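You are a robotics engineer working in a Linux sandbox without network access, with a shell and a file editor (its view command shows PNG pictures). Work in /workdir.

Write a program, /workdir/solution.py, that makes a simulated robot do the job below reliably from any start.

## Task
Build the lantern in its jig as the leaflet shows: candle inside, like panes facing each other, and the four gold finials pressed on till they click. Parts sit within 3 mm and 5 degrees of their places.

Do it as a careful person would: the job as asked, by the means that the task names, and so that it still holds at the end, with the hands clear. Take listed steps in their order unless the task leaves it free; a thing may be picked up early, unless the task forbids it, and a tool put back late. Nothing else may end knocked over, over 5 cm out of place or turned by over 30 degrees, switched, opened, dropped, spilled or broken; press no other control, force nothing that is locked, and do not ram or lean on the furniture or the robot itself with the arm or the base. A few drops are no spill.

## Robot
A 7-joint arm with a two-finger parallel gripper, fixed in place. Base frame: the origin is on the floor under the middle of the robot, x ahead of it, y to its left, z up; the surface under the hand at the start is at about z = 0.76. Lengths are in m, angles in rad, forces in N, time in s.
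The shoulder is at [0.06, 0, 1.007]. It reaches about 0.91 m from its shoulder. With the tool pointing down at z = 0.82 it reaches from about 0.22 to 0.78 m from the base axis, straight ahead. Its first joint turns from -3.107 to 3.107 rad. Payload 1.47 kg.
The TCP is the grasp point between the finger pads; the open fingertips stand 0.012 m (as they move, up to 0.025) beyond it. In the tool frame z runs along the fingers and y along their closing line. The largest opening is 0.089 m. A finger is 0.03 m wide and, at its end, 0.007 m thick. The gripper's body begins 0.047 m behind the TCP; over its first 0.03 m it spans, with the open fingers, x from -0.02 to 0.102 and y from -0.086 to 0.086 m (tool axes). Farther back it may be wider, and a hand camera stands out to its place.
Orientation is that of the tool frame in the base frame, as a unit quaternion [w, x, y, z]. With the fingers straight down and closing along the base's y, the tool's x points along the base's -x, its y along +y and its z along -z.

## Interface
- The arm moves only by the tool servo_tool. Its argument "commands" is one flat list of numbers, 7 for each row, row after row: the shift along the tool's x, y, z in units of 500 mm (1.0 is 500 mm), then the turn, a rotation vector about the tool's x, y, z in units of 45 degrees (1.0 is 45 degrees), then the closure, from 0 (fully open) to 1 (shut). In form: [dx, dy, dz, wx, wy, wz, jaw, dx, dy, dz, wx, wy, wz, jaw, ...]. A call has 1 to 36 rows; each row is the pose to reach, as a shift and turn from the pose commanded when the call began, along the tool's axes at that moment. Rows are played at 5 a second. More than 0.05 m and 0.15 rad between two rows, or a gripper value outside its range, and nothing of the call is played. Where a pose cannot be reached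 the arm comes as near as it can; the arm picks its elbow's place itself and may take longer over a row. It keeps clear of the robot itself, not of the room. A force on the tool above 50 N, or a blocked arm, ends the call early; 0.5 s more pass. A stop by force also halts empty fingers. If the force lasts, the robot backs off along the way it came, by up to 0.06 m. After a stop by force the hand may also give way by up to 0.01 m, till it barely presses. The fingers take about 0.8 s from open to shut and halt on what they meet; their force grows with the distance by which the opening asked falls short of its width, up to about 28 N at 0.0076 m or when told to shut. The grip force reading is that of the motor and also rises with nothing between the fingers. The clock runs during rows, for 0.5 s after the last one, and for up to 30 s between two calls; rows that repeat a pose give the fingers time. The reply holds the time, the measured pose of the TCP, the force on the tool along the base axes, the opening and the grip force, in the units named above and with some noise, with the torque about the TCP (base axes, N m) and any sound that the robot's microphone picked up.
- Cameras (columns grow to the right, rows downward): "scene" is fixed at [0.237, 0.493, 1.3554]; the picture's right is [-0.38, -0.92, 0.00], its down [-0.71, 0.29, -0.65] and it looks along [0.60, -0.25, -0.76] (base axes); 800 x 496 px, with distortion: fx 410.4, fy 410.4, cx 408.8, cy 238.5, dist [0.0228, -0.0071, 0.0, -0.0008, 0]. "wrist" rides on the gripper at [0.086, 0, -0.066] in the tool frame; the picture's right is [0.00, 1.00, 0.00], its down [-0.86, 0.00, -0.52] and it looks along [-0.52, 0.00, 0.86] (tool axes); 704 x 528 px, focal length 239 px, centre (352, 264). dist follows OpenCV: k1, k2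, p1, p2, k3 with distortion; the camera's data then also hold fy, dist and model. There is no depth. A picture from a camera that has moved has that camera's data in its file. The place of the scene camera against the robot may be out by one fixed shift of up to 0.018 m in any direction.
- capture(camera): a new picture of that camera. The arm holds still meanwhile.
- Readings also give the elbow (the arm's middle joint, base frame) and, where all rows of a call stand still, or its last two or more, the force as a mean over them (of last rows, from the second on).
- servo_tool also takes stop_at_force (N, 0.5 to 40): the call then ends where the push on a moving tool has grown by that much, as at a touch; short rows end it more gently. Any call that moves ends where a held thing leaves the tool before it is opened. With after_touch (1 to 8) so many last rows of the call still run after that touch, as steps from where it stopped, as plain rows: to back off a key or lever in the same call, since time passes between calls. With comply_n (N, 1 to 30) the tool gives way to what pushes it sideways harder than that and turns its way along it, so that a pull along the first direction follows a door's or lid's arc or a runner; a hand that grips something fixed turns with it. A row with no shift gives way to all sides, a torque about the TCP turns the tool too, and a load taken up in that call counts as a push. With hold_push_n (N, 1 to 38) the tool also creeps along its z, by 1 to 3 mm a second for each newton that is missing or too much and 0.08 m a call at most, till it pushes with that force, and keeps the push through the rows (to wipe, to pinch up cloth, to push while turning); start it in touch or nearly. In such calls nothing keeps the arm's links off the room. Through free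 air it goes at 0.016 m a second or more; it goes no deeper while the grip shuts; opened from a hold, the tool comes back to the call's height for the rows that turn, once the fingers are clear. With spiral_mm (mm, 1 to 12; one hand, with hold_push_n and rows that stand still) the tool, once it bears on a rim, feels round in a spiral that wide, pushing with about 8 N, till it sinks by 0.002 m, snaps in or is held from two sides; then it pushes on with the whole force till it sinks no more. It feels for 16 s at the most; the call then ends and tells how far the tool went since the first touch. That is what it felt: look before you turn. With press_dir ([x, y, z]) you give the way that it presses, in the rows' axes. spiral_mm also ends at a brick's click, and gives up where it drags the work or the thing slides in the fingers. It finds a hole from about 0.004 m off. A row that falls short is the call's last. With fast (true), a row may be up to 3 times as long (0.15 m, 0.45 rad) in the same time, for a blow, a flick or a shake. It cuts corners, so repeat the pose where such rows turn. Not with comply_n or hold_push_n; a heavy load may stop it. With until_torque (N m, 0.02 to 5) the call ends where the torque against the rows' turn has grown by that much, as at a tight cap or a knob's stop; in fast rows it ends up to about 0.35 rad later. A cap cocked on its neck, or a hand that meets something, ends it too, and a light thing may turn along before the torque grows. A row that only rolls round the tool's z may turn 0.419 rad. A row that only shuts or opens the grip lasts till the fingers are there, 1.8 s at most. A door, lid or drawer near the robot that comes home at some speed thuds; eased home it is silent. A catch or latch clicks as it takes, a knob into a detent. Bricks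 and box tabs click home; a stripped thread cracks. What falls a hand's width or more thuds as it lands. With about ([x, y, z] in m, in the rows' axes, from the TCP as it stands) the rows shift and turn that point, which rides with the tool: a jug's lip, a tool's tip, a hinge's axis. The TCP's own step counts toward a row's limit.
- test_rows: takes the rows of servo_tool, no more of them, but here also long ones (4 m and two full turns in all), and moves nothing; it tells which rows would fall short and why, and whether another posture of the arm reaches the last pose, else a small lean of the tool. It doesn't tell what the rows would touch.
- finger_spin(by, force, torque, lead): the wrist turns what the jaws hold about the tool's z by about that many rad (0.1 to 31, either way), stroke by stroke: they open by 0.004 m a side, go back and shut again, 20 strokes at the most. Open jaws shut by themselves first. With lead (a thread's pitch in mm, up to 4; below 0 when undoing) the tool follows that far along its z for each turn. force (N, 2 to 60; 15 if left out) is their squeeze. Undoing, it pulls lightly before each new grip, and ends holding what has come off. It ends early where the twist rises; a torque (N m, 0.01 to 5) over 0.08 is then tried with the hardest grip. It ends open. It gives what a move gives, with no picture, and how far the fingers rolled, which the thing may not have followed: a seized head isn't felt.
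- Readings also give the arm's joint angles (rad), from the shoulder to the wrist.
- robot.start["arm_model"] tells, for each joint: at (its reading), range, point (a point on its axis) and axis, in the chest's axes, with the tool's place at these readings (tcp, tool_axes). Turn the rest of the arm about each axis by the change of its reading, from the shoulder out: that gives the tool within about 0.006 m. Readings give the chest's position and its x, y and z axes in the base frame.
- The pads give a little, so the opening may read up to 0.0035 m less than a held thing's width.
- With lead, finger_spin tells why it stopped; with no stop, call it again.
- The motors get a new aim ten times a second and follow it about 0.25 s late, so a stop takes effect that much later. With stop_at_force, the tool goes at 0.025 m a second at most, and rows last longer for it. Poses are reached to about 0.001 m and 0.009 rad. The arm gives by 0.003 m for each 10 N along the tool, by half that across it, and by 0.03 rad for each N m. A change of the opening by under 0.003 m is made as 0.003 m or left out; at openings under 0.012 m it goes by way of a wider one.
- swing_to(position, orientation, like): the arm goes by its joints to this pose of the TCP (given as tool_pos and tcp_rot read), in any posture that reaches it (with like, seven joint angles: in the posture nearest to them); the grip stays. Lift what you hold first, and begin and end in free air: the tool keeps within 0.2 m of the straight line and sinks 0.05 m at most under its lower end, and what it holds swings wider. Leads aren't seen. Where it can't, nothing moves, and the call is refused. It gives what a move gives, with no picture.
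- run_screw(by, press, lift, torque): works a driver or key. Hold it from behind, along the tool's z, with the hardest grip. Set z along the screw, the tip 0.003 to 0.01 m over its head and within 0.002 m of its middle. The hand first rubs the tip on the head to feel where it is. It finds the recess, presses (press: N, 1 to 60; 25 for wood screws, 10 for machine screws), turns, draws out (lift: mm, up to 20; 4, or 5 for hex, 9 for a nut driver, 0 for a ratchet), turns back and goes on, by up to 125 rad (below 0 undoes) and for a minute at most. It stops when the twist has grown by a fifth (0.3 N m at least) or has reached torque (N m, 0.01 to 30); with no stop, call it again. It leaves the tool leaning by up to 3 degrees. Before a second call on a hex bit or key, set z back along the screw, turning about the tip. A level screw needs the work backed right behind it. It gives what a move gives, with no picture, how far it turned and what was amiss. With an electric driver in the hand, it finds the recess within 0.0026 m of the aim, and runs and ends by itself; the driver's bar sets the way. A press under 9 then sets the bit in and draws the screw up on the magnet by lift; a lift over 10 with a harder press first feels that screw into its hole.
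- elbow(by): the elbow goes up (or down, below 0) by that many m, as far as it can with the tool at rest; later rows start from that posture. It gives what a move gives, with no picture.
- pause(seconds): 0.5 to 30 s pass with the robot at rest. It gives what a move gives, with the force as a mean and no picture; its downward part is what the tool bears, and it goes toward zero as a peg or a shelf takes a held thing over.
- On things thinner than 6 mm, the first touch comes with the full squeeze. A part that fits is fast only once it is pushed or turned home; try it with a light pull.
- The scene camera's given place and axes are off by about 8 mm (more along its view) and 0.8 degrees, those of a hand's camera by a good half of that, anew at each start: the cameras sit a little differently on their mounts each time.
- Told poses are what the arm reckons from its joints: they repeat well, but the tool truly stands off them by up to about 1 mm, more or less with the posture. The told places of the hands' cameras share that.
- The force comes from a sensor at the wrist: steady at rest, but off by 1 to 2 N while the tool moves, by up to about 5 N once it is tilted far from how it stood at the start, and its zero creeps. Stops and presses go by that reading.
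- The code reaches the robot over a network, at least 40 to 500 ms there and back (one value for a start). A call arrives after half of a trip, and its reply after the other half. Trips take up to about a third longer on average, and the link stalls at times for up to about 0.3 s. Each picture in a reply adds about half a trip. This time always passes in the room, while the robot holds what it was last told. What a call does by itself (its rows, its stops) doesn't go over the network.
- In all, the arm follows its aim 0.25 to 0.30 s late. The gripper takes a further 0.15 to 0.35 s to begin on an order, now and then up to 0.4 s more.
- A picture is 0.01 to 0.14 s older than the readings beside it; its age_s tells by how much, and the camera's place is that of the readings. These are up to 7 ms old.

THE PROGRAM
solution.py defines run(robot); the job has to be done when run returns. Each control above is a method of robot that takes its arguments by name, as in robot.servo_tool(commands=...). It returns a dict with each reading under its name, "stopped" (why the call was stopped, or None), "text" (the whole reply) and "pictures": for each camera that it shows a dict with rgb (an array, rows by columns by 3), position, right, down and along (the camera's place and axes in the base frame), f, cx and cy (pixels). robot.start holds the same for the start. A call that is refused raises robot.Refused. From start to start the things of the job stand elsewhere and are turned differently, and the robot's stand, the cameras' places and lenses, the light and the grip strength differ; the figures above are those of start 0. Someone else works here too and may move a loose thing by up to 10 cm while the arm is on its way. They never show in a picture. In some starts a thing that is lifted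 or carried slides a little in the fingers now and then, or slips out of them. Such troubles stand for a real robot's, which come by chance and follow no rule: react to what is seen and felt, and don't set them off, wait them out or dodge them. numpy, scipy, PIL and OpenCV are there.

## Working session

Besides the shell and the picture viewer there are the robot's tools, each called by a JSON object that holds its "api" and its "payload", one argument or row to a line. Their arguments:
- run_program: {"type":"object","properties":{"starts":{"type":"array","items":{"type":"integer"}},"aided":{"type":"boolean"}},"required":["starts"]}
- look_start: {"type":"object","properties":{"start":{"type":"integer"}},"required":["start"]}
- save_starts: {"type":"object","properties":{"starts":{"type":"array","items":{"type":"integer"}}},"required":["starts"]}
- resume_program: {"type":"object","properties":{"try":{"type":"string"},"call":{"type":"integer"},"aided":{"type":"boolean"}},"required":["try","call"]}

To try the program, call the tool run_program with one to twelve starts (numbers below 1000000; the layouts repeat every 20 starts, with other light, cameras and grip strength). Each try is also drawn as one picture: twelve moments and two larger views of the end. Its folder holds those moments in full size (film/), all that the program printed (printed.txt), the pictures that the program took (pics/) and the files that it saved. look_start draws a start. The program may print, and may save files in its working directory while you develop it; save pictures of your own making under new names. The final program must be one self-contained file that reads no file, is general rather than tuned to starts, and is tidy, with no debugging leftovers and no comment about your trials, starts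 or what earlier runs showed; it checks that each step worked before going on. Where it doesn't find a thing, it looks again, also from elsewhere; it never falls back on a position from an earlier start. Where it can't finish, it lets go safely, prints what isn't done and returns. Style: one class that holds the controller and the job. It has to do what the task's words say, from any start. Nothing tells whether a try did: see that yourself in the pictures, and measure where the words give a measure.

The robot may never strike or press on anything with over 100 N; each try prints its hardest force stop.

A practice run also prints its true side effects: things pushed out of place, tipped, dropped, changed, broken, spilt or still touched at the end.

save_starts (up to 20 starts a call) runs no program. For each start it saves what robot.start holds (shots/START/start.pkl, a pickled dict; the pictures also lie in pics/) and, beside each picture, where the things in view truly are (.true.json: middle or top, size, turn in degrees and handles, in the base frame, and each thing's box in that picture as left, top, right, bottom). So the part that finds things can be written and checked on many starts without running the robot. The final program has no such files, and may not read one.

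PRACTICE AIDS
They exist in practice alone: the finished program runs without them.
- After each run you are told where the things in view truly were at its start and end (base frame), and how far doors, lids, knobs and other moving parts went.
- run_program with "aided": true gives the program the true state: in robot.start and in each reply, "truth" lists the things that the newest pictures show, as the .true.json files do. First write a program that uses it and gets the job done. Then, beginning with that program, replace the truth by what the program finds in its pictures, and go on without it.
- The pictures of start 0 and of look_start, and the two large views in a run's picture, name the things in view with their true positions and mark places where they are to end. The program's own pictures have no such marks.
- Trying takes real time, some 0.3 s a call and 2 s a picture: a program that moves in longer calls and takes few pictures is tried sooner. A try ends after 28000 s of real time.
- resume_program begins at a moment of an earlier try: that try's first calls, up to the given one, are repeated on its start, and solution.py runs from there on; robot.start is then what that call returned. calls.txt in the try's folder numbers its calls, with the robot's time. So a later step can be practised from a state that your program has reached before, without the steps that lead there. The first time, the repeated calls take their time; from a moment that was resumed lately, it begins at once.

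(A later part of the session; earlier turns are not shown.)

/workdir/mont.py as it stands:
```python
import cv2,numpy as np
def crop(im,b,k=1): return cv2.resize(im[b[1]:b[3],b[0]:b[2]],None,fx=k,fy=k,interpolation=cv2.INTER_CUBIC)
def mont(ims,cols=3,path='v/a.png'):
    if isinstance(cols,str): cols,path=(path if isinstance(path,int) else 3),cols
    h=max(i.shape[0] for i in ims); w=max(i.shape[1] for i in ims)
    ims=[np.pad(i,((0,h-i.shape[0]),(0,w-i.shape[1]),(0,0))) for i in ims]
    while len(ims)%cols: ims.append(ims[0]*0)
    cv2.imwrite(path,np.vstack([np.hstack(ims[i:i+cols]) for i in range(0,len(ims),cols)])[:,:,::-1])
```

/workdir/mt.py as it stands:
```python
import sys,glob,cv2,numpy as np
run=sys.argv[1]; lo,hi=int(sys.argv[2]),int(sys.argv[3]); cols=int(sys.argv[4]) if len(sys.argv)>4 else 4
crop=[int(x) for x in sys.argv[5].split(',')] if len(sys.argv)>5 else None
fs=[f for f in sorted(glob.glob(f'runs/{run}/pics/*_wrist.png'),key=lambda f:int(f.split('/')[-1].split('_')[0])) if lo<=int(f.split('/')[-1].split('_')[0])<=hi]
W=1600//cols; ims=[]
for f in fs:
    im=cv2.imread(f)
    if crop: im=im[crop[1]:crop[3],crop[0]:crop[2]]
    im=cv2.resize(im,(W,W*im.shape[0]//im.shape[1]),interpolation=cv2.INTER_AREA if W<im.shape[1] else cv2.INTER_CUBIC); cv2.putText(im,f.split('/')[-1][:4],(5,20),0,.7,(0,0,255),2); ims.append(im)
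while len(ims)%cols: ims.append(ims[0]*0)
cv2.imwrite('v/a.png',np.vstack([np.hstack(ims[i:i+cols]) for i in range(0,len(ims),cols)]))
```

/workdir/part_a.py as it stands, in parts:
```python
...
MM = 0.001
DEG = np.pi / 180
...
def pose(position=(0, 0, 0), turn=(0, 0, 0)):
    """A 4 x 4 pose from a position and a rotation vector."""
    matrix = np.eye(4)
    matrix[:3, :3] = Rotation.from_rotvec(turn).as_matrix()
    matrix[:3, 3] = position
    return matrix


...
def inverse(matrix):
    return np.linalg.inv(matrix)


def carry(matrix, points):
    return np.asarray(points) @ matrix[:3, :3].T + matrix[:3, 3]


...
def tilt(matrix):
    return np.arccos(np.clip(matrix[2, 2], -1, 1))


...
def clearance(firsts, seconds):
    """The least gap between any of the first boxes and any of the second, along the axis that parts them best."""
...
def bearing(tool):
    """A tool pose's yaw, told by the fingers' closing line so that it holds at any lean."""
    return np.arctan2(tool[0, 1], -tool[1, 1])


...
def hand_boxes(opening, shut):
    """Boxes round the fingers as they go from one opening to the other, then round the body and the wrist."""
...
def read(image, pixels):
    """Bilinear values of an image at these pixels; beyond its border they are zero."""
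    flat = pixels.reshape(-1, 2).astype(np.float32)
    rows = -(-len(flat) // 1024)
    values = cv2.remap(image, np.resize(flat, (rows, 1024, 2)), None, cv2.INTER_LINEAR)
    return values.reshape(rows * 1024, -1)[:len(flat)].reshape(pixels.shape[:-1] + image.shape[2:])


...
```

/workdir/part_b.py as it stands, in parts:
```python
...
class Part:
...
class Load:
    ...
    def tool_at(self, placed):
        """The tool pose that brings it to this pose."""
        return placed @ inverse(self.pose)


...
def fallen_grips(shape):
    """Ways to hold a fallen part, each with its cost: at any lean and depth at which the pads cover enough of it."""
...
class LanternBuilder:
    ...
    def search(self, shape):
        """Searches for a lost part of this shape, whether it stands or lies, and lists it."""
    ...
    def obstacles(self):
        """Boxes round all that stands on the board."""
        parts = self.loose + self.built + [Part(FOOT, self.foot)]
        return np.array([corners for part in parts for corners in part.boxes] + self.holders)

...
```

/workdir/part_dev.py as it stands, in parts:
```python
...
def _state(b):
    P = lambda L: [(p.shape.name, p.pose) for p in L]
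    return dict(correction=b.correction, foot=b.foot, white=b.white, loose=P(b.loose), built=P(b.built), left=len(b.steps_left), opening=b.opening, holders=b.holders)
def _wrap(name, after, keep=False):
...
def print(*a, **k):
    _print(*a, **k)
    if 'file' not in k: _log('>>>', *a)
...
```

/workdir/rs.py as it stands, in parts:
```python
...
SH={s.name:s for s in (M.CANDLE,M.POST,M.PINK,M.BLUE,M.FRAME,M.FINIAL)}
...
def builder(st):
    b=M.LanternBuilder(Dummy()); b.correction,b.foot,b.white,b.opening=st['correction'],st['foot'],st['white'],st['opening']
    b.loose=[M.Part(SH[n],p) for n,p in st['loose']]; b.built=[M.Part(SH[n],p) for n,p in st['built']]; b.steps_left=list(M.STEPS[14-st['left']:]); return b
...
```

```bash
cd /workdir && python - <<'E'
import pickle
c=pickle.load(open('runs/027_start88/calls.pkl','rb'))
for i in range(296,len(c)):
    n,k,o=c[i]
    print(i+1,n,o.get('tool_pos'),o.get('joint angles'),o.get('wrist_force'),(o.get('stopped') or '')[:60])
print(c[-1][2]['text'][:600])
E
grep -h -B1 "shows" runs/02[67]_start*/log.txt | grep -A1 "fit pink pane\|fit blue pane" | grep -v "^--" | paste - - | sed 's/.*n \([0-9]*\) s \([0-9.]*\).*shows \(True\|False\) ERR \(\[.*\]\).*/\1 \2 \3 \4/' | sort -n | uniq | head -90
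```

```text
297 capture None None None 
298 servo_tool [0.4658, 0.1171, 0.9462] [0.506, -0.227, -0.098, 2.395, -0.408, 0.873, -1.133] [-0.5, 0.8, 0.4] 
299 servo_tool [0.4652, 0.1173, 1.0776] [0.518, -0.314, -0.073, 2.098, -0.332, 1.246, -1.253] [0.0, 0.8, 0.5] 
300 servo_tool [0.4663, 0.1677, 1.0773] [-0.396, -0.827, 1.096, 2.869, 0.616, -0.349, 0.253] [-0.3, 2.1, 0.7] 
301 servo_tool [0.4663, 0.1678, 1.0776] [-0.394, -0.826, 1.093, 2.869, 0.616, -0.347, 0.251] [-0.2, 2.2, 0.9] 
302 capture None None None 
303 servo_tool [0.4664, 0.1677, 1.0417] [-0.508, -0.756, 1.262, 2.904, 0.625, -0.496, 0.323] [-0.4, 2.2, 0.8] 
304 servo_tool [0.4664, 0.168, 1.0421] [-0.508, -0.756, 1.262, 2.904, 0.625, -0.496, 0.323] [-0.4, 2.2, 0.8] 
305 capture None None None 
306 servo_tool [0.4677, 0.1675, 1.0413] [-0.511, -0.763, 1.265, 2.897, 0.634, -0.478, 0.326] [-0.3, 2.0, 1.0] 
307 servo_tool [0.4678, 0.1677, 1.0063] [0.208, 0.033, 0.693, 2.789, 1.004, -1.138, -0.286] [-0.4, 2.3, 0.8] 
308 servo_tool [0.4677, 0.1681, 0.9941] [0.209, 0.098, 0.686, 2.793, 0.974, -1.197, -0.262] [-0.2, 2.3, 0.7] 
309 servo_tool [0.4677, 0.1678, 0.9938] [0.209, 0.098, 0.686, 2.793, 0.972, -1.199, -0.26] [-0.1, 2.0, 1.0] 
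310 servo_tool [0.4678, 0.1688, 0.9664] [0.222, 0.25, 0.654, 2.786, 0.908, -1.33, -0.213] [-0.5, 2.3, 0.7] 
311 servo_tool [0.4677, 0.1683, 0.9666] [0.222, 0.244, 0.654, 2.787, 0.913, -1.323, -0.218] [-0.5, 2.4, 1.1] 
312 servo_tool [0.4673, 0.1685, 1.0312] [0.222, -0.093, 0.695, 2.77, 1.084, -1.016, -0.367] [-0.6, 2.3, 1.0] 
313 servo_tool [0.4675, 0.1685, 1.0368] [0.223, -0.119, 0.693, 2.765, 1.1, -0.991, -0.386] [-0.4, 2.1, 1.2] 
314 servo_tool [0.4592, 0.1199, 1.0362] [0.506, 0.014, -0.127, 1.803, 2.995, -1.0, -2.702] [0.5, 1.0, 0.5] 
315 servo_tool [0.4601, 0.1204, 0.9969] [0.504, 0.028, -0.12, 1.899, 2.983, -0.892, -2.676] [0.3, 0.5, 0.5] 
316 capture None None None 
317 capture None None None 
318 servo_tool [0.4599, 0.1201, 1.0235] [0.497, 0.017, -0.119, 1.833, 2.99, -0.965, -2.693] [0.8, 0.7, -0.1] 
319 servo_tool [0.5831, -0.1703, 1.0219] [-0.695, 1.019, 1.365, 0.756, 2.093, -1.656, -3.067] [1.1, 0.6, -0.1] 
320 servo_tool [0.5825, -0.1694, 0.9522] [-0.864, 1.03, 1.349, 1.122, 2.114, -1.449, -2.93] [0.2, 0.5, 0.0] 
321 capture None None None 
322 servo_tool [0.5927, -0.1723, 0.9467] [-0.436, 1.161, 0.976, 0.429, 2.213, -1.674, -2.222] [-0.2, 0.3, 0.4] 
323 servo_tool [0.5938, -0.1744, 0.9218] [-0.515, 1.073, 0.82, 0.684, 2.391, -1.517, -2.166] [0.1, -0.1, 1.4] stopped in row 9: the force on the tool changed by as much a
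324 servo_tool [0.5911, -0.1718, 0.9554] [-0.429, 1.126, 0.864, 0.44, 2.325, -1.658, -2.238] [-0.4, 0.3, 0.0] 
t: 549.6
tool_pos: [0.5911, -0.1718, 0.9554]
tcp_rot: [0.013, 0.875, -0.482, 0.034]
wrist_force: [-0.4, 0.3, 0.0]
torque: [-0.04, -0.06, -0.01]
grip_width: 0.0228
grasp_force: 0.0
joint angles: [-0.429, 1.126, 0.864, 0.44, 2.325, -1.658, -2.238]
elbow: [0.3301, -0.0798, 1.1019]
out of reach, approached as far as the arm can: row 2 (row 2: joint 6 at its end (1 is at the shoulder); short by 0.034 m and 0.0 rad)
joints allow a turn about the tool's z of: [5.411, -0.873]
chest position: [0.0002, -0.0, 1.007]
chest axes: [[1.0, 0.0, 0.0], [0.0, 1.0, 0.0], [0.0, 0.0, 1.0]]
0 0.00 False [  0.3 -97.2  -1.1]
0 0.00 False [ -5.7 158.8 -60.1]
0 0.00 False [-30.7 175.2  22.1]
0 0.00 False [-32.7 175.   21. ]
0 0.00 False [-62.3  75.9  63.8]
0 0.00 False [-96.5  -1.4  -1.2]
0 0.00 False [-97.1   0.9  -0.5]
0 0.00 False [-97.3   1.   -1.2]
0 0.00 False [25.7 40.  13.8]
0 0.00 False [35.2 84.9  4. ]
1 0.05 False [ -5.7 158.8 -60.1]
1 0.05 False [-32.7 175.   21. ]
1 0.05 False [25.7 40.  13.8]
1 0.06 False [-30.7 175.2  22.1]
2 0.10 False [  0.3 -97.2  -1.1]
2 0.10 False [-11.1  73.9  50.5]
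2 0.11 False [  0.3 -97.2  -1.1]
2 0.11 False [ -5.7 158.8 -60.1]
2 0.11 False [-11.1  73.9  50.5]
2 0.11 False [-30.7 175.2  22.1]
2 0.11 False [-32.7 175.   21. ]
2 0.11 False [-62.3  75.9  63.8]
3 0.16 False [-62.3  75.9  63.8]
3 0.16 False [35.2 84.9  4. ]
5 0.24 False [25.7 40.  13.8]
5 0.50 False [-96.5  -1.4  -1.2]
5 0.62 True [-28.7  -3.3 -59.1]
19 0.90 True [-1.4  1.3 -1.2]
20 1.00 True [ 0.  -0.  -0.5]
20 1.00 True [ 0.  -0.9 -1.1]
20 1.00 True [ 0.3 -0.7 -1. ]
20 1.00 True [ 0.4 -0.3 -1.2]
20 1.00 True [ 0.4 -0.6 -1.5]
20 1.00 True [ 0.4 -0.7 -1.5]
20 1.00 True [ 0.6 -0.4  0.1]
20 1.00 True [ 1.  -0.3 -1.1]
20 1.00 True [ 1.3  0.6 -1.5]
20 1.00 True [ 1.4 -0.9 -1.1]
20 1.00 True [-0.2  0.4 -1.1]
20 1.00 True [-0.3  0.1 -0.6]
20 1.00 True [-0.3 -1.3 -1.1]
20 1.00 True [-0.6  0.  -0.5]
20 1.00 True [-0.7  1.2 -0.6]
20 1.00 True [-0.7 -0.8 -1.2]
20 1.00 True [-0.8  0.8 -1.1]
20 1.00 True [-0.8  1.2 -0.6]
20 1.00 True [-0.9  0.5 -1.2]
20 1.00 True [-1.   0.2 -1.2]
20 1.00 True [-1.  -0.7 -1.1]
20 1.00 True [-1.1  0.2 -1.2]
20 1.00 True [-1.1 -0.3 -1. ]
20 1.00 True [-1.3  0.7 -1.2]
20 1.00 True [-1.3  0.8 -0.5]
20 1.00 True [-1.4 -0.3 -0.5]
20 1.00 True [-1.6  0.1 -0.6]
20 1.00 True [0.5 0.5 0.1]
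20 1.00 True [1.4 0.4 0.1]
21 1.00 True [-0.5 -1.1 -1.5]
21 1.00 True [-0.8 -1.  -1.2]
```

```bash
cd /workdir && python - <<'E'
import pickle,glob,re,collections,numpy as np
D=collections.defaultdict(list)
for f in glob.glob('runs/02[1-7]_start*/log.txt'):
    L=open(f).read().split('\n')
    for a,b in zip(L,L[1:]):
        m=re.search(r'fit ([a-z ]+) d .* n (\d+) s ([\d.]+)',a); k=re.search(r'shows (True|False) ERR \[(.*?)\]',b)
        if m and k:
            e=np.array(k[2].split(),float); good=np.linalg.norm(e[:2])<4 and abs(e[2])<8
            if 'pane' in m[1] and not re.search('02[67]',f): continue
            D[m[1],good,k[1]].append((int(m[2]),float(m[3])))
for k in sorted(D):
    v=sorted(D[k]); print(k,len(v),v[:6],'..',v[-3:])
J=[]
for f in glob.glob('runs/02[16]_start*/calls.pkl'):
    c=pickle.load(open(f,'rb')); j=np.array([o['joint angles'] for n,k,o in c if o.get('joint angles')]); print(f[5:18],j[3:].min(0).round(1),j[3:].max(0).round(1))
E
```

```text
('blue pane', np.False_, 'False') 12 [(0, 0.0), (0, 0.0), (0, 0.0), (0, 0.0), (1, 0.05), (2, 0.1)] .. [(2, 0.11), (3, 0.16), (5, 0.24)]
('blue pane', np.True_, 'True') 17 [(20, 1.0), (20, 1.0), (20, 1.0), (20, 1.0), (20, 1.0), (20, 1.0)] .. [(20, 1.0), (20, 1.0), (20, 1.0)]
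('candle', np.False_, 'False') 21 [(0, 0.0), (0, 0.0), (0, 0.0), (0, 0.0), (0, 0.0), (0, 0.0)] .. [(0, 0.0), (0, 0.0), (0, 0.0)]
('candle', np.True_, 'True') 30 [(26, 0.68), (58, 0.72), (60, 0.78), (61, 0.74), (62, 0.79), (62, 0.81)] .. [(68, 0.89), (69, 0.86), (71, 0.89)]
('finial', np.False_, 'False') 18 [(0, 0.0), (0, 0.0), (0, 0.0), (0, 0.0), (0, 0.0), (0, 0.0)] .. [(0, 0.0), (0, 0.0), (0, 0.0)]
('finial', np.True_, 'True') 76 [(30, 0.79), (31, 1.0), (33, 0.87), (33, 0.87), (33, 0.97), (33, 1.0)] .. [(40, 1.0), (40, 1.0), (41, 0.98)]
('pink pane', np.False_, 'False') 21 [(0, 0.0), (0, 0.0), (0, 0.0), (0, 0.0), (0, 0.0), (0, 0.0)] .. [(2, 0.11), (3, 0.16), (5, 0.5)]
('pink pane', np.False_, 'True') 1 [(5, 0.62)] .. [(5, 0.62)]
('pink pane', np.True_, 'True') 15 [(19, 0.9), (20, 1.0), (20, 1.0), (20, 1.0), (20, 1.0), (20, 1.0)] .. [(20, 1.0), (21, 1.0), (21, 1.0)]
('post', np.False_, 'False') 45 [(0, 0.0), (0, 0.0), (0, 0.0), (0, 0.0), (0, 0.0), (0, 0.0)] .. [(3, 0.05), (3, 0.06), (4, 0.06)]
('post', np.True_, 'True') 118 [(31, 0.97), (35, 0.62), (41, 0.58), (43, 0.61), (44, 0.62), (44, 0.65)] .. [(60, 0.85), (60, 0.85), (60, 0.85)]
('top frame', np.False_, 'False') 33 [(9, 0.08), (10, 0.12), (11, 0.1), (13, 0.12), (13, 0.12), (13, 0.22)] .. [(30, 0.28), (30, 0.28), (32, 0.29)]
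('top frame', np.True_, 'True') 21 [(65, 0.76), (66, 0.79), (70, 0.81), (70, 0.88), (71, 0.88), (71, 0.89)] .. [(80, 0.95), (81, 0.95), (84, 0.97)]
021_start69/c [-0.3 -1.2 -1.   1.3 -0.6  0.7 -2.4] [1.1 0.4 0.9 2.8 0.3 1.6 2.5]
021_start74/c [-0.2 -0.8 -2.6  0.9 -0.5  0.7 -2.3] [2.5 0.7 1.  2.5 0.7 1.6 2.6]
021_start75/c [-0.3 -0.7 -2.6  0.9 -0.6  0.7 -2.4] [2.5 0.9 0.9 2.4 0.7 1.7 2.5]
021_start73/c [-0.4 -0.9 -1.   1.2 -0.4  0.7 -2.5] [0.4 0.5 0.8 2.7 0.4 1.5 2.4]
021_start68/c [-0.2 -0.8 -2.6  0.9 -0.6  0.4 -2.2] [2.4 0.7 0.8 2.7 0.6 1.6 2.7]
021_start67/c [-0.3 -1.2 -1.7  1.1 -1.2  0.7 -2.3] [2.4 0.5 1.2 2.8 0.4 1.8 2.6]
026_start86/c [-0.5 -0.7 -2.7  0.8 -0.6  0.7 -2.5] [2.5 1.  0.9 2.4 0.8 1.7 2.4]
021_start72/c [-0.2 -0.9 -2.5  1.1 -0.5  0.7 -2.4] [2.4 0.9 1.  2.7 0.8 1.6 2.5]
021_start70/c [-0.2 -0.6 -2.6  0.9 -0.7  0.2 -2.2] [2.4 0.8 0.6 2.6 0.8 1.7 2.7]
021_start66/c [-0.5 -0.6 -0.8  0.8 -0.4  0.7 -2.5] [0.4 0.8 0.9 2.4 0.6 1.7 2.4]
026_start209/ [-0.4 -1.2 -0.9  1.3 -0.5  0.7 -2.4] [0.5 0.4 0.9 2.8 0.3 1.5 2.4]
021_start71/c [-0.4 -0.9 -1.   1.2 -0.4  0.7 -2.6] [0.4 0.5 0.8 2.7 0.3 1.5 2.4]
026_start203/ [-0.4 -1.2 -0.9  1.4 -0.5  0.7 -2.4] [0.5 0.4 0.9 2.8 0.3 1.5 2.4]
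021_start77/c [-0.4 -1.2 -2.5  1.3 -0.4  0.7 -2.6] [2.  1.2 0.7 2.9 0.9 1.7 2.2]
026_start87/c [-0.3 -1.2 -1.5  1.1 -1.1  0.7 -2.3] [1.6 0.5 1.2 2.8 0.4 1.7 2.6]
021_start76/c [-0.4 -0.9 -1.   1.2 -0.4  0.7 -2.5] [0.5 0.5 0.8 2.7 0.4 1.5 2.4]
```

```bash
cd /workdir && cat t43.py; python - <<'E'
import pickle
c=pickle.load(open('runs/027_start90/calls.pkl','rb'))
for i in range(553,560):
    n,k,o=c[i]
    print(i+1,n,o.get('tool_pos'),o.get('joint angles'),(o.get('text') or '')[:400] if n=='test_rows' else '')
E
python mt.py 027_start90 543 556 3; python - <<'E'
import cv2
a=cv2.imread('/workdir/v/a.png'); print(a.shape)
E
```

```text
from rs import *
from ik import Fake
import glob
def holders(b):
    H=[box(55.5,53,(-22,-8))+(.0025,.33,0),box(55,36,(-22,-14))+(.045,.175,0)]+[box(10,36,(-22,2))+(x*MM,y*MM,0) for x in(20,80) for y in (-175,-295)]+[box(5,5,(-22,-4))+(-.05,y*MM,0) for y in (-140,-202,-264,-326)]
    return list(carry(b.foot,np.array(H)))
def desc(L):
    if not L: return 'NONE'
    a,z=L.tool_at(L.source),L.tool_at(L.seat)
    return f"pick yaw {M.bearing(a)/DEG:.0f} tilt {180-tilt(a)/DEG:.0f} place yaw {M.bearing(z)/DEG:.0f} tilt {180-tilt(z)/DEG:.0f} w {L.width*1e3:.0f} tcp {inverse(L.gripped)[:3,3]*1e3} short {L.short*1e3:.0f}"
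if __name__=='__main__':
  for d in sorted(sum((glob.glob(f'runs/{p}*') for p in sys.argv[2:]),[])):
    last=None
    for what,n,st,a in pickle.load(open(d+'/states.pkl','rb')):
        if what!='plan': continue
        part=M.Part(SH[a[0][0]],a[0][1])
        if M.askew(part.pose)!=(sys.argv[1]=='f'): continue
        c=carry(part.pose,part.shape.middle)
        if last is not None and np.linalg.norm(c-last)<.003: continue
        last=c
        b=builder(st); b.holders=holders(b); f=Fake(); f.bind(b,M); t=time.time(); L=b.route(part,a[1])
        s=f'{d[5:]} {n} {part.shape.name} {carry(inverse(b.foot),c)*1e3} tilt {tilt(part.pose)/DEG:.0f}: {desc(L)}'
        if L and M.askew(L.seat): s+=f'\n      STAGE {carry(inverse(b.foot)@L.seat,part.shape.middle)*1e3} -> {desc(b.plan(M.Part(part.shape,L.seat),a[1]))}'
        elif L and L.source[:3,2]@part.pose[:3,2]<0: s+=' UPENDED'
        print(s,f'[{f.n} tests {time.time()-t:.0f}s]',flush=True)
554 servo_tool [0.5881, 0.0045, 0.9584] [0.173, 0.201, -0.178, 1.822, 0.038, 1.117, -1.618] 
555 capture None None 
556 test_rows None None would fall short: row 5, 6, 7, 8, 9, 10 (row 5: joint 7 at its end (1 is at the shoulder); short by 0.003 m and 0.89 rad; another posture of the arm reaches the last pose)
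557 test_rows None None would fall short: row 5, 6, 7, 8, 9, 10 (row 5: joint 7 at its end (1 is at the shoulder); short by 0.002 m and 0.838 rad; another posture of the arm reaches the last pose)
558 test_rows None None would fall short: row 5, 6, 7, 8, 9, 10 (row 5: joint 7 at its end (1 is at the shoulder); short by 0.002 m and 0.838 rad; another posture of the arm reaches the last pose)
559 servo_tool [0.5876, 0.0049, 1.0533] [0.164, 0.168, -0.171, 1.592, 0.028, 1.381, -1.611] 
560 servo_tool [0.6151, 0.2949, 1.0236] [0.475, 0.579, 0.021, 1.08, -0.009, 1.482, -1.08] 
(399, 1599, 3)
```

View /workdir/v/a.png

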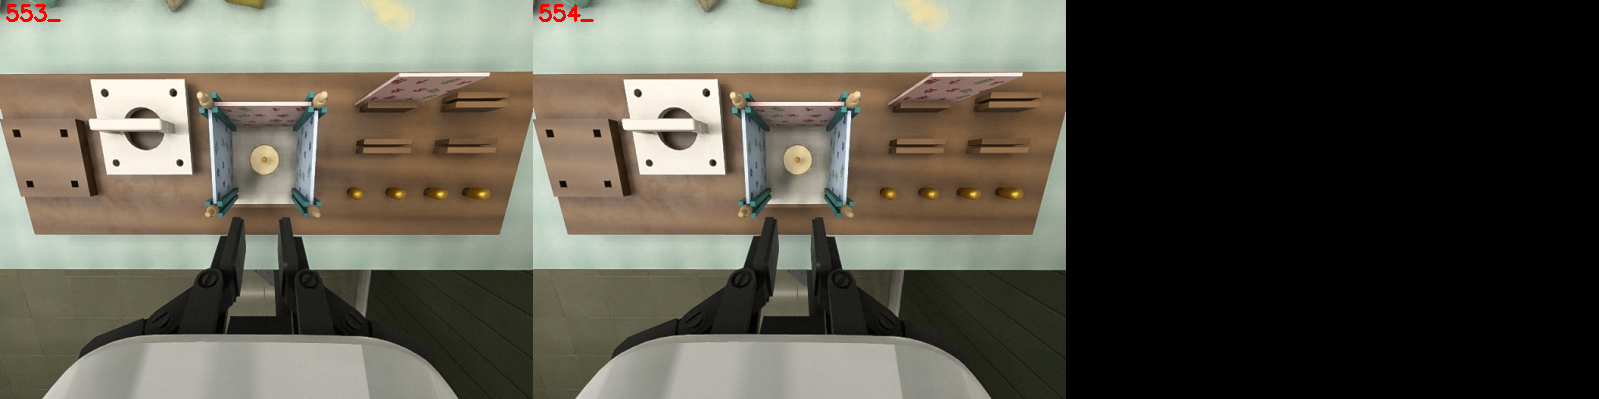

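```bash
cd /workdir && ls runs/027_start90/pics | grep wrist.png | sort -n | awk -F_ '{print $1}' | tr '\n' ' ' | tail -c 300; cat rs.py; cat > mc.py <<'E'
import sys,glob,cv2,numpy as np,pickle
# montage of the wrist pictures of capture calls (dev numbering)
run=sys.argv[1]; want=[int(x) for x in sys.argv[2].split(',')]
import rp
E
cat rp.py
```

```text
507 510 521 522 527 531 536 539 541 553 554 558 562 569 573 577 581 584 587 590 593 596 599 603 608 615 619 624 627 629 632 634 638 640 642 645 647 649 652 654 656 659 661 663 668 673 677 682 685 690 704 708 715 718 722 726 729 732 735 738 741 745 749 753 757 761 766 769 775 788 792 797 800 802 808 """replay of examine calls"""
from rp import *
import importlib.util
src=open('part_a.py').read()+open('part_b.py').read()
import types; M=types.ModuleType('M'); sys.modules['M']=M; exec(compile(src,'M','exec'),M.__dict__)
SH={s.name:s for s in (M.CANDLE,M.POST,M.PINK,M.BLUE,M.FRAME,M.FINIAL)}
OFF={'candle': .032, 'post': .0525, 'pink pane': .048, 'blue pane': .048, 'top frame': .022, 'finial': .0105}
class Dummy:
    start=dict(tool_pos=[0,0,0],tcp_rot=[1,0,0,0])
def builder(st):
    b=M.LanternBuilder(Dummy()); b.correction,b.foot,b.white,b.opening=st['correction'],st['foot'],st['white'],st['opening']
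    b.loose=[M.Part(SH[n],p) for n,p in st['loose']]; b.built=[M.Part(SH[n],p) for n,p in st['built']]; b.steps_left=list(M.STEPS[14-st['left']:]); return b
def examines(name):
    r=Run(name); S=pickle.load(open(f'runs/{name}/states.pkl','rb'))
    for k,(what,n,st,a) in enumerate(S):
        if what!='examine': continue
        end=S[k+1][1] if k+1<len(S) else len(r.calls)
        caps=[i for i in r.caps if n<i<=min(end,n+16)][:3]
        if len(caps)<3: continue
        b=builder(st); shape=SH[a[0]]
        yield r,b,shape,a[1],caps
def true(r,caps,shape,P):
    T=[t for i in caps for t in r.calls[i-1][2].get('truth',[]) if all(w in t['name'] for w in shape.name.split())]
    c=carry(P,(0,0,OFF[shape.name]))
    if not T: return None,None
    t=min(T,key=lambda t:np.linalg.norm(t['centre']-c)); return (c-t['centre'])*1e3,t
def wire(p,shape,P,im=None,col=(255,0,0)):
    im=p.rgb.clip(0,255).astype(np.uint8).copy() if im is None else im
    for s in shape.solids:
        cv2.polylines(im,[cv2.convexHull(np.round(16*project(p,carry(P,s))).astype(np.int32))],True,col,1,cv2.LINE_AA,4)
    return im
"""offline helpers on a recorded run"""
import pickle,cv2,numpy as np,re,sys,time
from part_a import *
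from mont import mont,crop
np.set_printoptions(linewidth=200,suppress=True,precision=2)
class Run:
    def __init__(s,name):
        s.name=name; s.calls=pickle.load(open(f'runs/{name}/calls.pkl','rb'))
        s.caps=[i+1 for i,c in enumerate(s.calls) if c[0]=='capture']
        import glob; s.files=dict(zip(s.caps,sorted(glob.glob(f'runs/{name}/pics/*_wrist.png'),key=lambda f:int(f.split('/')[-1].split('_')[0]))[1:]))
        s.c=np.eye(4); s.white=None
        ps=[s.pic(i) for i in s.caps[1:8]]
        sc,P=find_plate(s.pic(s.caps[0]),.822,0)
        s.c,s.foot,s.share=fit_camera(ps,P)
        pts=carry(s.foot,grid((-.035,.035),np.linspace(-.035,.035,9),(0,)))
        s.white=measure_white(ps,s.foot)
    def rgb(s,i): return np.ascontiguousarray(cv2.imread(s.files[i])[:,:,::-1])
    def reading(s,i): return [c[2] for c in s.calls[:i] if 'grip_width' in c[2]][-1]
    def pic(s,i):
        d=dict(s.calls[i-1][2]['pictures']['wrist']); d['rgb']=s.rgb(i)
        return make_picture(d,s.c,s.reading(i)['grip_width'],s.white)
    def truth(s,i):
        K={'battery candle':(CANDLE,.032),'grooved post':(POST,.0525),'pink lantern pane':(PINK,.048),'blue lantern pane':(BLUE,.048),'lantern top frame':(FRAME,.022),'gilt finial':(FINIAL,.0105),'lantern foot':(FOOT,-.011)}
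        return [(K[t['name']][0],upright(np.array(t['centre'])-[0,0,K[t['name']][1]+.001],t['yaw']*DEG)) for t in s.calls[i-1][2].get('truth',[]) if t['name'] in K]
    def near(s,i,shape):
        p=s.pic(i); return min([P for k,P in s.truth(i) if k is shape],key=lambda P:apart(P,p.tool))
def draw(p,shape,placed,mask=None,k=4,half=(60,90),gamma=.6,reach=2):
    c=project(p,carry(placed,np.vstack(shape.solids))).mean(0)
    x0,y0=int(np.clip(c[0]-half[0],0,704-2*half[0])),int(np.clip(c[1]-half[1],0,528-2*half[1]))
    if mask is None: mask=clear_view(p)
    rgb=(255*(p.rgb/255)**gamma); rgb[...,2]+=40*(1-mask)
    im=crop(rgb.clip(0,255).astype(np.uint8),(x0,y0,x0+2*half[0],y0+2*half[1]),k).copy()
    f=lambda q:tuple(int(v) for v in np.round((q-(x0,y0)+.5)*k-.5))
    for col,s in shape.outlines:
        pts,n=outline(p,placed,s)
        for q in project(p,carry(placed,pts)): cv2.circle(im,f(q),1,(255,0,0),-1)
    if shape.rim is not None:
        for q in project(p,carry(placed,shape.rim[:,:3])): cv2.circle(im,f(q),1,(255,0,0),-1)
    pairs,_=match_edges(p,mask,shape,placed,reach)
    for q in pairs[:,3:5]: cv2.circle(im,f(q),1,(0,255,0),-1)
    return im
def chroma(p,px):
    v=read(((cv2.GaussianBlur(p.rgb,(0,0),.6)+2)/p.white).astype(np.float32),px)
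    return np.log(v[:,0]/v[:,1]),np.log(v[:,2]/v[:,1]),v.mean(1)
```

```bash
cd /workdir && cat > mc.py <<'E'
"""montage of wrist pictures by dev call number: mc.py run n1,n2,... [cols]"""
import sys,glob,cv2,numpy as np,pickle
run=sys.argv[1]; want=[int(x) for x in sys.argv[2].split(',')]; cols=int(sys.argv[3]) if len(sys.argv)>3 else 3
calls=pickle.load(open(f'runs/{run}/calls.pkl','rb')); caps=[i+1 for i,c in enumerate(calls) if c[0]=='capture']
files=dict(zip(caps,sorted(glob.glob(f'runs/{run}/pics/*_wrist.png'),key=lambda f:int(f.split('/')[-1].split('_')[0]))[1:]))
ims=[]
for n in want:
    n=max(c for c in caps if c<=n); im=cv2.imread(files[n]); im=cv2.resize(im,(528,396),interpolation=cv2.INTER_AREA); cv2.putText(im,str(n),(5,20),0,.7,(0,0,255),2); ims.append(im)
while len(ims)%cols: ims.append(ims[0]*0)
cv2.imwrite('v/a.png',np.vstack([np.hstack(ims[i:i+cols]) for i in range(0,len(ims),cols)]))
E
python mc.py 027_start90 548,552,555,689,693,696
```

```text
(no output)
```

View /workdir/v/a.png

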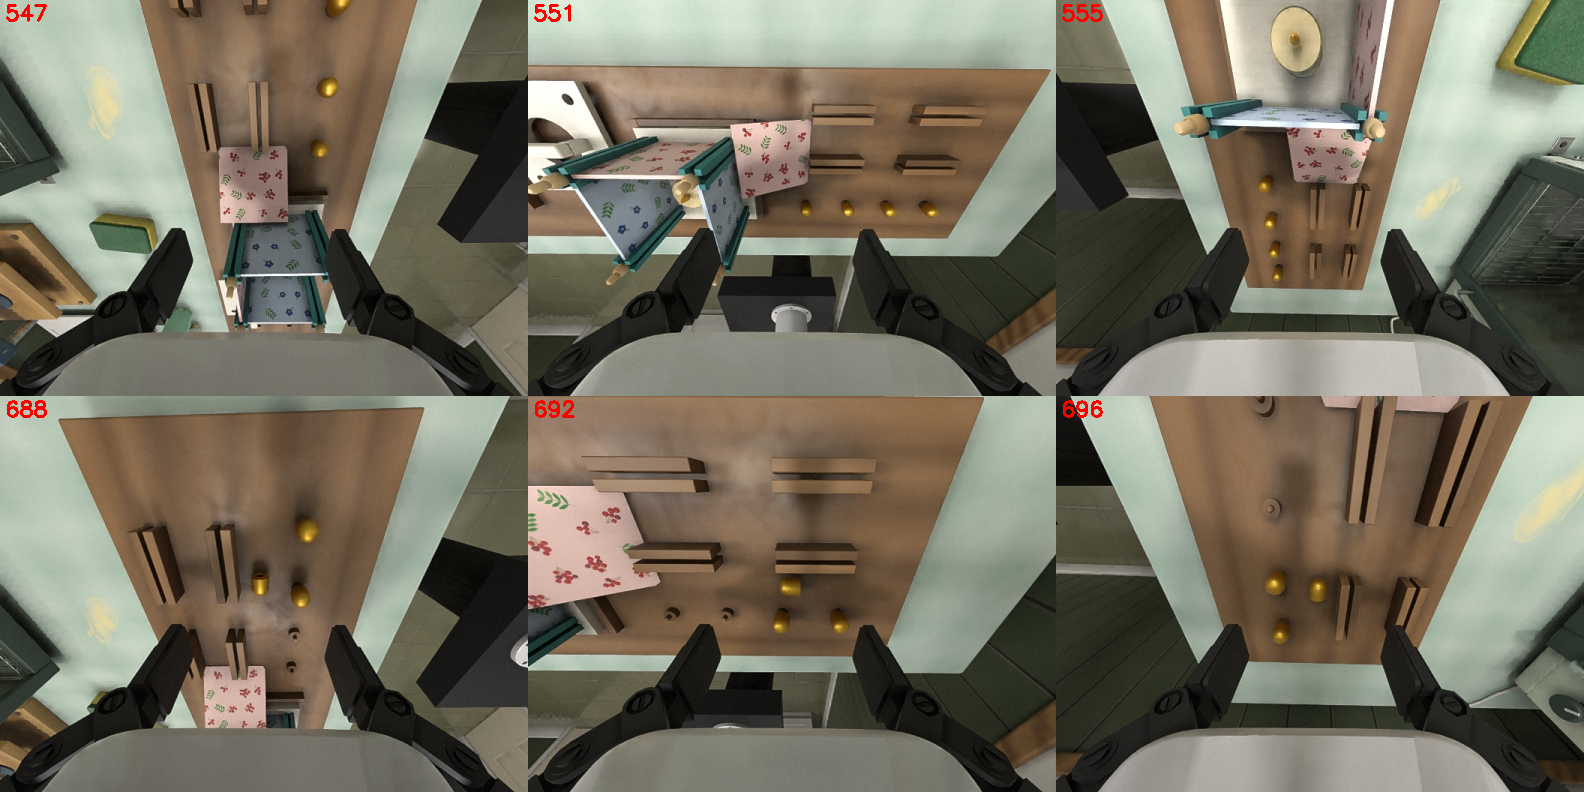

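```bash
cd /workdir && cat > t47.py <<'E'
from rs import *
from collections import Counter
name,nn=sys.argv[1],int(sys.argv[2])
what,n,st,a=[s for s in pickle.load(open(f'runs/{name}/states.pkl','rb')) if s[0]=='plan' and s[1]==nn][0]
b=builder(st); b.holders=st['holders']; part=M.Part(SH[a[0][0]],a[0][1]); obs=b.obstacles()
print(carry(inverse(b.foot),carry(part.pose,part.shape.middle))*1e3, (inverse(b.foot)@part.pose)[:3,:3])
C=Counter(); best=[]
for cost,g in M.fallen_grips(part.shape):
    for way in part.shape.ways:
        P=part.pose@way; tool=g.tool_at(P); yaw=M.bearing(tool)
        if tool[2,2]>.05: C['up']+=1; continue
        if abs(yaw)>2.5 or abs(yaw-np.arctan2(tool[1,3],tool[0,3]))>2.7: C['yaw']+=1; continue
        swept,opened=(carry(tool,M.hand_boxes(g.opening,s)) for s in (g.width,g.opening))
        margins=np.vstack([swept[:-3]+(0,0,1.5*MM),swept[-3:]-(0,0,20*MM)])
        bench=M.clearance(margins,M.Part(M.BENCH,b.foot).boxes); own=M.clearance(opened,M.Part(part.shape,P).boxes); gap=M.clearance(swept,obs)
        k=int(np.argmin([M.clearance(swept,o[None]) for o in obs])); j=int(np.argmin([M.clearance(s[None],obs) for s in swept]))
        best.append((min(bench,own,gap),bench,own,gap,g.width,yaw/DEG,180-tilt(tool)/DEG,inverse(g.gripped)[:3,3]*1e3,carry(inverse(b.foot),obs[k].mean(0))*1e3,j))
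print(C)
for r in sorted(best,key=lambda r:-r[0])[:14]: print('bench %.1f own %.1f gap %.1f w %.0f yaw %.0f tilt %.0f'%(r[1]*1e3,r[2]*1e3,r[3]*1e3,r[4]*1e3,r[5],r[6]),r[7],'vs',r[8],'box',r[9])
E
python t47.py 027_start90 555; python t47.py 027_start92 333;  python t47.py 027_start91 302
```

```text
[ 30.45 -98.4    3.02] [[-1.   -0.    0.  ]
 [ 0.   -0.49  0.87]
 [ 0.    0.87  0.49]]
Counter({'up': 3082, 'yaw': 1326})
bench 31.0 own 1.3 gap -0.0 w 86 yaw 90 tilt 44 [ -0.   -11.46  76.93] vs [ 30.45 -98.4    3.02] box 0
bench 13.4 own 1.3 gap -0.0 w 86 yaw 90 tilt 44 [-0.   -7.6  47.96] vs [ 30.45 -98.4    3.02] box 1
bench 8.9 own 1.3 gap -0.0 w 86 yaw 90 tilt 44 [ -0.   -11.46  31.93] vs [ 30.45 -98.4    3.02] box 0
bench 23.6 own 1.3 gap -0.0 w 86 yaw 90 tilt 44 [ -0.   -11.46  61.93] vs [ 30.45 -98.4    3.02] box 1
bench 6.1 own 1.3 gap -0.0 w 86 yaw 90 tilt 44 [-0.   -7.6  32.96] vs [ 30.45 -98.4    3.02] box 1
bench 10.6 own 1.3 gap -0.0 w 86 yaw 90 tilt 44 [-0.   -3.73 49.  ] vs [ 30.45 -98.4    3.02] box 2
bench 10.9 own 1.3 gap -0.0 w 86 yaw 90 tilt 59 [ -0.   -13.74  87.07] vs [ 30.45 -98.4    3.02] box 0
bench 3.2 own 1.3 gap -0.0 w 86 yaw 90 tilt 44 [-0.   -3.73 34.  ] vs [ 30.45 -98.4    3.02] box 0
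bench 18.1 own 1.3 gap -0.0 w 86 yaw -90 tilt 29 [ 0.   11.87 80.  ] vs [ 30.45 -98.4    3.02] box 1
bench 14.7 own 1.3 gap -0.0 w 86 yaw -90 tilt 29 [ 0.    7.87 80.  ] vs [ 30.45 -98.4    3.02] box 1
bench 11.2 own 1.3 gap -0.0 w 86 yaw -90 tilt 29 [ 0.    3.87 80.  ] vs [ 30.45 -98.4    3.02] box 1
bench 10.8 own 1.3 gap -0.0 w 86 yaw -90 tilt 29 [ 0.   11.87 65.  ] vs [ 30.45 -98.4    3.02] box 1
bench 3.8 own 1.3 gap -0.0 w 86 yaw -90 tilt 14 [-0.   -0.13 34.97] vs [ 30.45 -98.4    3.02] box 0
bench 7.3 own 1.3 gap -0.0 w 86 yaw -90 tilt 29 [ 0.    7.87 65.  ] vs [ 30.45 -98.4    3.02] box 1
[  -4.94 -277.2    -1.72] [[-0.88  0.42 -0.21]
 [ 0.19 -0.09 -0.98]
 [-0.43 -0.9  -0.  ]]
Counter({'up': 3016})
bench -1.6 own 1.3 gap -0.0 w 86 yaw -102 tilt 25 [ -0.   -11.87  20.  ] vs [  -4.94 -277.2    -1.72] box 0
bench -1.6 own 1.3 gap -0.0 w 86 yaw -102 tilt 25 [ -0.   -11.87  80.  ] vs [  -4.94 -277.2    -1.72] box 0
bench -1.7 own 1.3 gap -1.6 w 86 yaw 78 tilt 25 [ 0.   11.87 95.  ] vs [ -50.24 -327.17   -2.5 ] box 0
bench -1.7 own 1.3 gap -1.6 w 86 yaw -102 tilt 25 [ -0.   -11.87  95.  ] vs [ -50.24 -327.17   -2.5 ] box 1
bench -5.1 own 1.3 gap -3.9 w 86 yaw -102 tilt 29 [ -0.   -11.46  16.93] vs [  20.08 -176.15   26.  ] box 8
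bench -5.1 own 1.3 gap -0.1 w 86 yaw 78 tilt 29 [ 0.   11.46  8.07] vs [ -50.24 -202.64   -2.5 ] box 2
bench -5.1 own 1.3 gap -0.1 w 86 yaw -102 tilt 29 [ -0.   -11.46   8.07] vs [ -50.24 -202.64   -2.5 ] box 3
bench -5.1 own 1.3 gap -2.1 w 86 yaw -102 tilt 29 [ -0.   -11.46  76.93] vs [ -50.15 -264.58   -2.5 ] box 5
bench -5.1 own 1.3 gap -2.9 w 86 yaw 78 tilt 29 [ 0.   11.46 68.07] vs [ -50.15 -264.58   -2.5 ] box 0
bench -5.1 own 1.3 gap -2.9 w 86 yaw -102 tilt 29 [ -0.   -11.46  68.07] vs [ -50.15 -264.58   -2.5 ] box 1
bench -5.1 own 1.3 gap -1.6 w 86 yaw -102 tilt 29 [ -0.   -11.46  91.93] vs [ -50.24 -327.17   -2.5 ] box 1
bench -5.1 own 1.3 gap -0.0 w 86 yaw 78 tilt 29 [ 0.   11.46 83.07] vs [  -4.94 -277.2    -1.72] box 1
bench -5.1 own 1.3 gap -0.0 w 86 yaw -102 tilt 29 [ -0.   -11.46  83.07] vs [  -4.94 -277.2    -1.72] box 0
bench -5.2 own 1.3 gap -4.5 w 86 yaw 78 tilt 39 [ 0.   13.74 12.93] vs [ -50.15 -264.58   -2.5 ] box 4
[-26.21   8.29  33.4 ] [[-0.54 -0.58  0.61]
 [ 0.42  0.45  0.79]
 [-0.73  0.68  0.  ]]
Counter({'up': 3016})
bench 29.2 own 5.0 gap -0.0 w 3 yaw -128 tilt 51 [57.65  0.   35.77] vs [-26.21   8.29  33.4 ] box 0
bench 51.2 own 5.0 gap -0.1 w 3 yaw -128 tilt 45 [56.63  0.   28.67] vs [ 48.13 -47.74  50.  ] box 6
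bench 48.4 own 5.0 gap -1.1 w 3 yaw -128 tilt 45 [52.77  0.   29.7 ] vs [ 48.13 -47.74  50.  ] box 6
bench 45.6 own 5.0 gap -1.7 w 3 yaw -128 tilt 45 [48.91  0.   30.74] vs [ 48.13 -47.74  50.  ] box 6
bench 70.3 own 5.0 gap -1.8 w 3 yaw -128 tilt 43 [57.47  0.   20.  ] vs [ 48.13 -47.74  50.  ] box 8
bench 67.3 own 5.0 gap -1.8 w 3 yaw -128 tilt 43 [53.47  0.   20.  ] vs [ 48.13 -47.74  50.  ] box 8
bench 26.7 own 5.0 gap -2.0 w 3 yaw -128 tilt 51 [54.19  0.   37.77] vs [-0.01  0.07 49.25] box 0
bench 51.2 own 5.0 gap -2.6 w 3 yaw -128 tilt 45 [56.63  0.   13.67] vs [-47.68 -47.67  50.  ] box 5
bench 39.4 own 5.0 gap -2.7 w 3 yaw 52 tilt 59 [-55.96   0.    42.04] vs [-0.01  0.07 49.25] box 1
bench 42.8 own 5.0 gap -2.8 w 3 yaw -128 tilt 45 [45.04  0.   31.77] vs [-0.01  0.07 17.  ] box 0
bench 64.4 own 5.0 gap -3.7 w 3 yaw -128 tilt 43 [49.47  0.   20.  ] vs [ 48.13 -47.74 109.  ] box 9
bench 29.2 own 5.0 gap -4.2 w 3 yaw -128 tilt 51 [57.65  0.   20.77] vs [-47.68 -47.67 109.  ] box 7
bench 60.9 own 5.0 gap -4.2 w 3 yaw 52 tilt 51 [-57.65   0.    20.77] vs [-47.68 -47.67 109.  ] box 6
bench 48.4 own 5.0 gap -4.6 w 3 yaw -128 tilt 45 [52.77  0.   14.7 ] vs [-47.68 -47.67  50.  ] box 5
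```

```bash
cd /workdir && sed -i "s/holders=b.holders)/holders=list(b.holders))/" part_dev.py && sed -i "s/b.holders=st\['holders'\]/b.holders=st['holders'][:10]/" t47.py && python t47.py 027_start90 555; python t47.py 027_start92 333 | head -10;  python t47.py 027_start91 302 | head -10
```

```text
[ 30.45 -98.4    3.02] [[-1.   -0.    0.  ]
 [ 0.   -0.49  0.87]
 [ 0.    0.87  0.49]]
Counter({'up': 3082, 'yaw': 1326})
bench 23.6 own 1.3 gap 3.9 w 86 yaw 90 tilt 44 [ -0.   -11.46  61.93] vs [ 48.69 -48.   109.  ] box 8
bench 6.1 own 1.3 gap 1.5 w 86 yaw 90 tilt 44 [-0.   -7.6  32.96] vs [  78.96 -174.35  -10.  ] box 3
bench 7.3 own 1.3 gap 3.3 w 86 yaw -90 tilt 29 [ 0.    7.87 65.  ] vs [  78.96 -174.35  -10.  ] box 8
bench 11.6 own 1.3 gap 2.1 w 86 yaw -90 tilt 14 [ 0.    7.6  37.04] vs [ 48.69 -48.    50.  ] box 9
bench 13.4 own 1.3 gap 3.8 w 86 yaw 90 tilt 44 [-0.   -7.6  47.96] vs [ 48.69 -48.   109.  ] box 8
bench 3.5 own 1.3 gap 4.6 w 86 yaw -90 tilt 29 [ 0.   11.87 50.  ] vs [  20.6  -175.15  -10.  ] box 8
bench 10.8 own 1.3 gap 6.8 w 86 yaw -90 tilt 29 [ 0.   11.87 65.  ] vs [  78.96 -174.35  -10.  ] box 8
bench 18.1 own 1.3 gap 7.6 w 86 yaw -90 tilt 29 [ 0.   11.87 80.  ] vs [ -0.07 -47.72  48.  ] box 1
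bench 14.7 own 1.3 gap 5.6 w 86 yaw -90 tilt 29 [ 0.    7.87 80.  ] vs [ -0.07 -47.72  48.  ] box 1
bench 11.2 own 1.3 gap 2.8 w 86 yaw -90 tilt 29 [ 0.    3.87 80.  ] vs [ 48.69 -48.   109.  ] box 9
bench 8.9 own 1.3 gap 1.5 w 86 yaw 90 tilt 44 [ -0.   -11.46  31.93] vs [  78.96 -174.35  -10.  ] box 3
bench 3.2 own 1.3 gap 1.5 w 86 yaw 90 tilt 44 [-0.   -3.73 34.  ] vs [  78.96 -174.35  -10.  ] box 3
bench 16.3 own 1.3 gap 7.8 w 86 yaw 90 tilt 44 [ -0.   -11.46  46.93] vs [ 48.69 -48.   109.  ] box 8
bench 15.5 own 1.3 gap 3.0 w 86 yaw -90 tilt 14 [ 0.   11.46 38.07] vs [ 48.69 -48.    50.  ] box 9
[  -4.94 -277.2    -1.72] [[-0.88  0.42 -0.21]
 [ 0.19 -0.09 -0.98]
 [-0.43 -0.9  -0.  ]]
Counter({'up': 3016})
bench -1.6 own 1.3 gap 0.2 w 86 yaw -102 tilt 25 [ -0.   -11.87  20.  ] vs [ -50.15 -264.58   -2.5 ] box 1
bench -1.6 own 1.3 gap 4.2 w 86 yaw -102 tilt 25 [ -0.   -11.87  80.  ] vs [ -50.24 -327.17   -2.5 ] box 1
bench -1.7 own 1.3 gap -1.6 w 86 yaw 78 tilt 25 [ 0.   11.87 95.  ] vs [ -50.24 -327.17   -2.5 ] box 0
bench -1.7 own 1.3 gap -1.6 w 86 yaw -102 tilt 25 [ -0.   -11.87  95.  ] vs [ -50.24 -327.17   -2.5 ] box 1
bench -5.1 own 1.3 gap -3.9 w 86 yaw -102 tilt 29 [ -0.   -11.46  16.93] vs [  20.08 -176.15   26.  ] box 8
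bench -5.1 own 1.3 gap -0.1 w 86 yaw 78 tilt 29 [ 0.   11.46  8.07] vs [ -50.24 -202.64   -2.5 ] box 2
[-26.21   8.29  33.4 ] [[-0.54 -0.58  0.61]
 [ 0.42  0.45  0.79]
 [-0.73  0.68  0.  ]]
Counter({'up': 3016})
bench 29.2 own 5.0 gap 0.9 w 3 yaw -128 tilt 51 [57.65  0.   35.77] vs [ 48.13 -47.74  50.  ] box 6
bench 51.2 own 5.0 gap -0.1 w 3 yaw -128 tilt 45 [56.63  0.   28.67] vs [ 48.13 -47.74  50.  ] box 6
bench 48.4 own 5.0 gap -1.1 w 3 yaw -128 tilt 45 [52.77  0.   29.7 ] vs [ 48.13 -47.74  50.  ] box 6
bench 45.6 own 5.0 gap -1.7 w 3 yaw -128 tilt 45 [48.91  0.   30.74] vs [ 48.13 -47.74  50.  ] box 6
bench 70.3 own 5.0 gap -1.8 w 3 yaw -128 tilt 43 [57.47  0.   20.  ] vs [ 48.13 -47.74  50.  ] box 8
bench 67.3 own 5.0 gap -1.8 w 3 yaw -128 tilt 43 [53.47  0.   20.  ] vs [ 48.13 -47.74  50.  ] box 8
```

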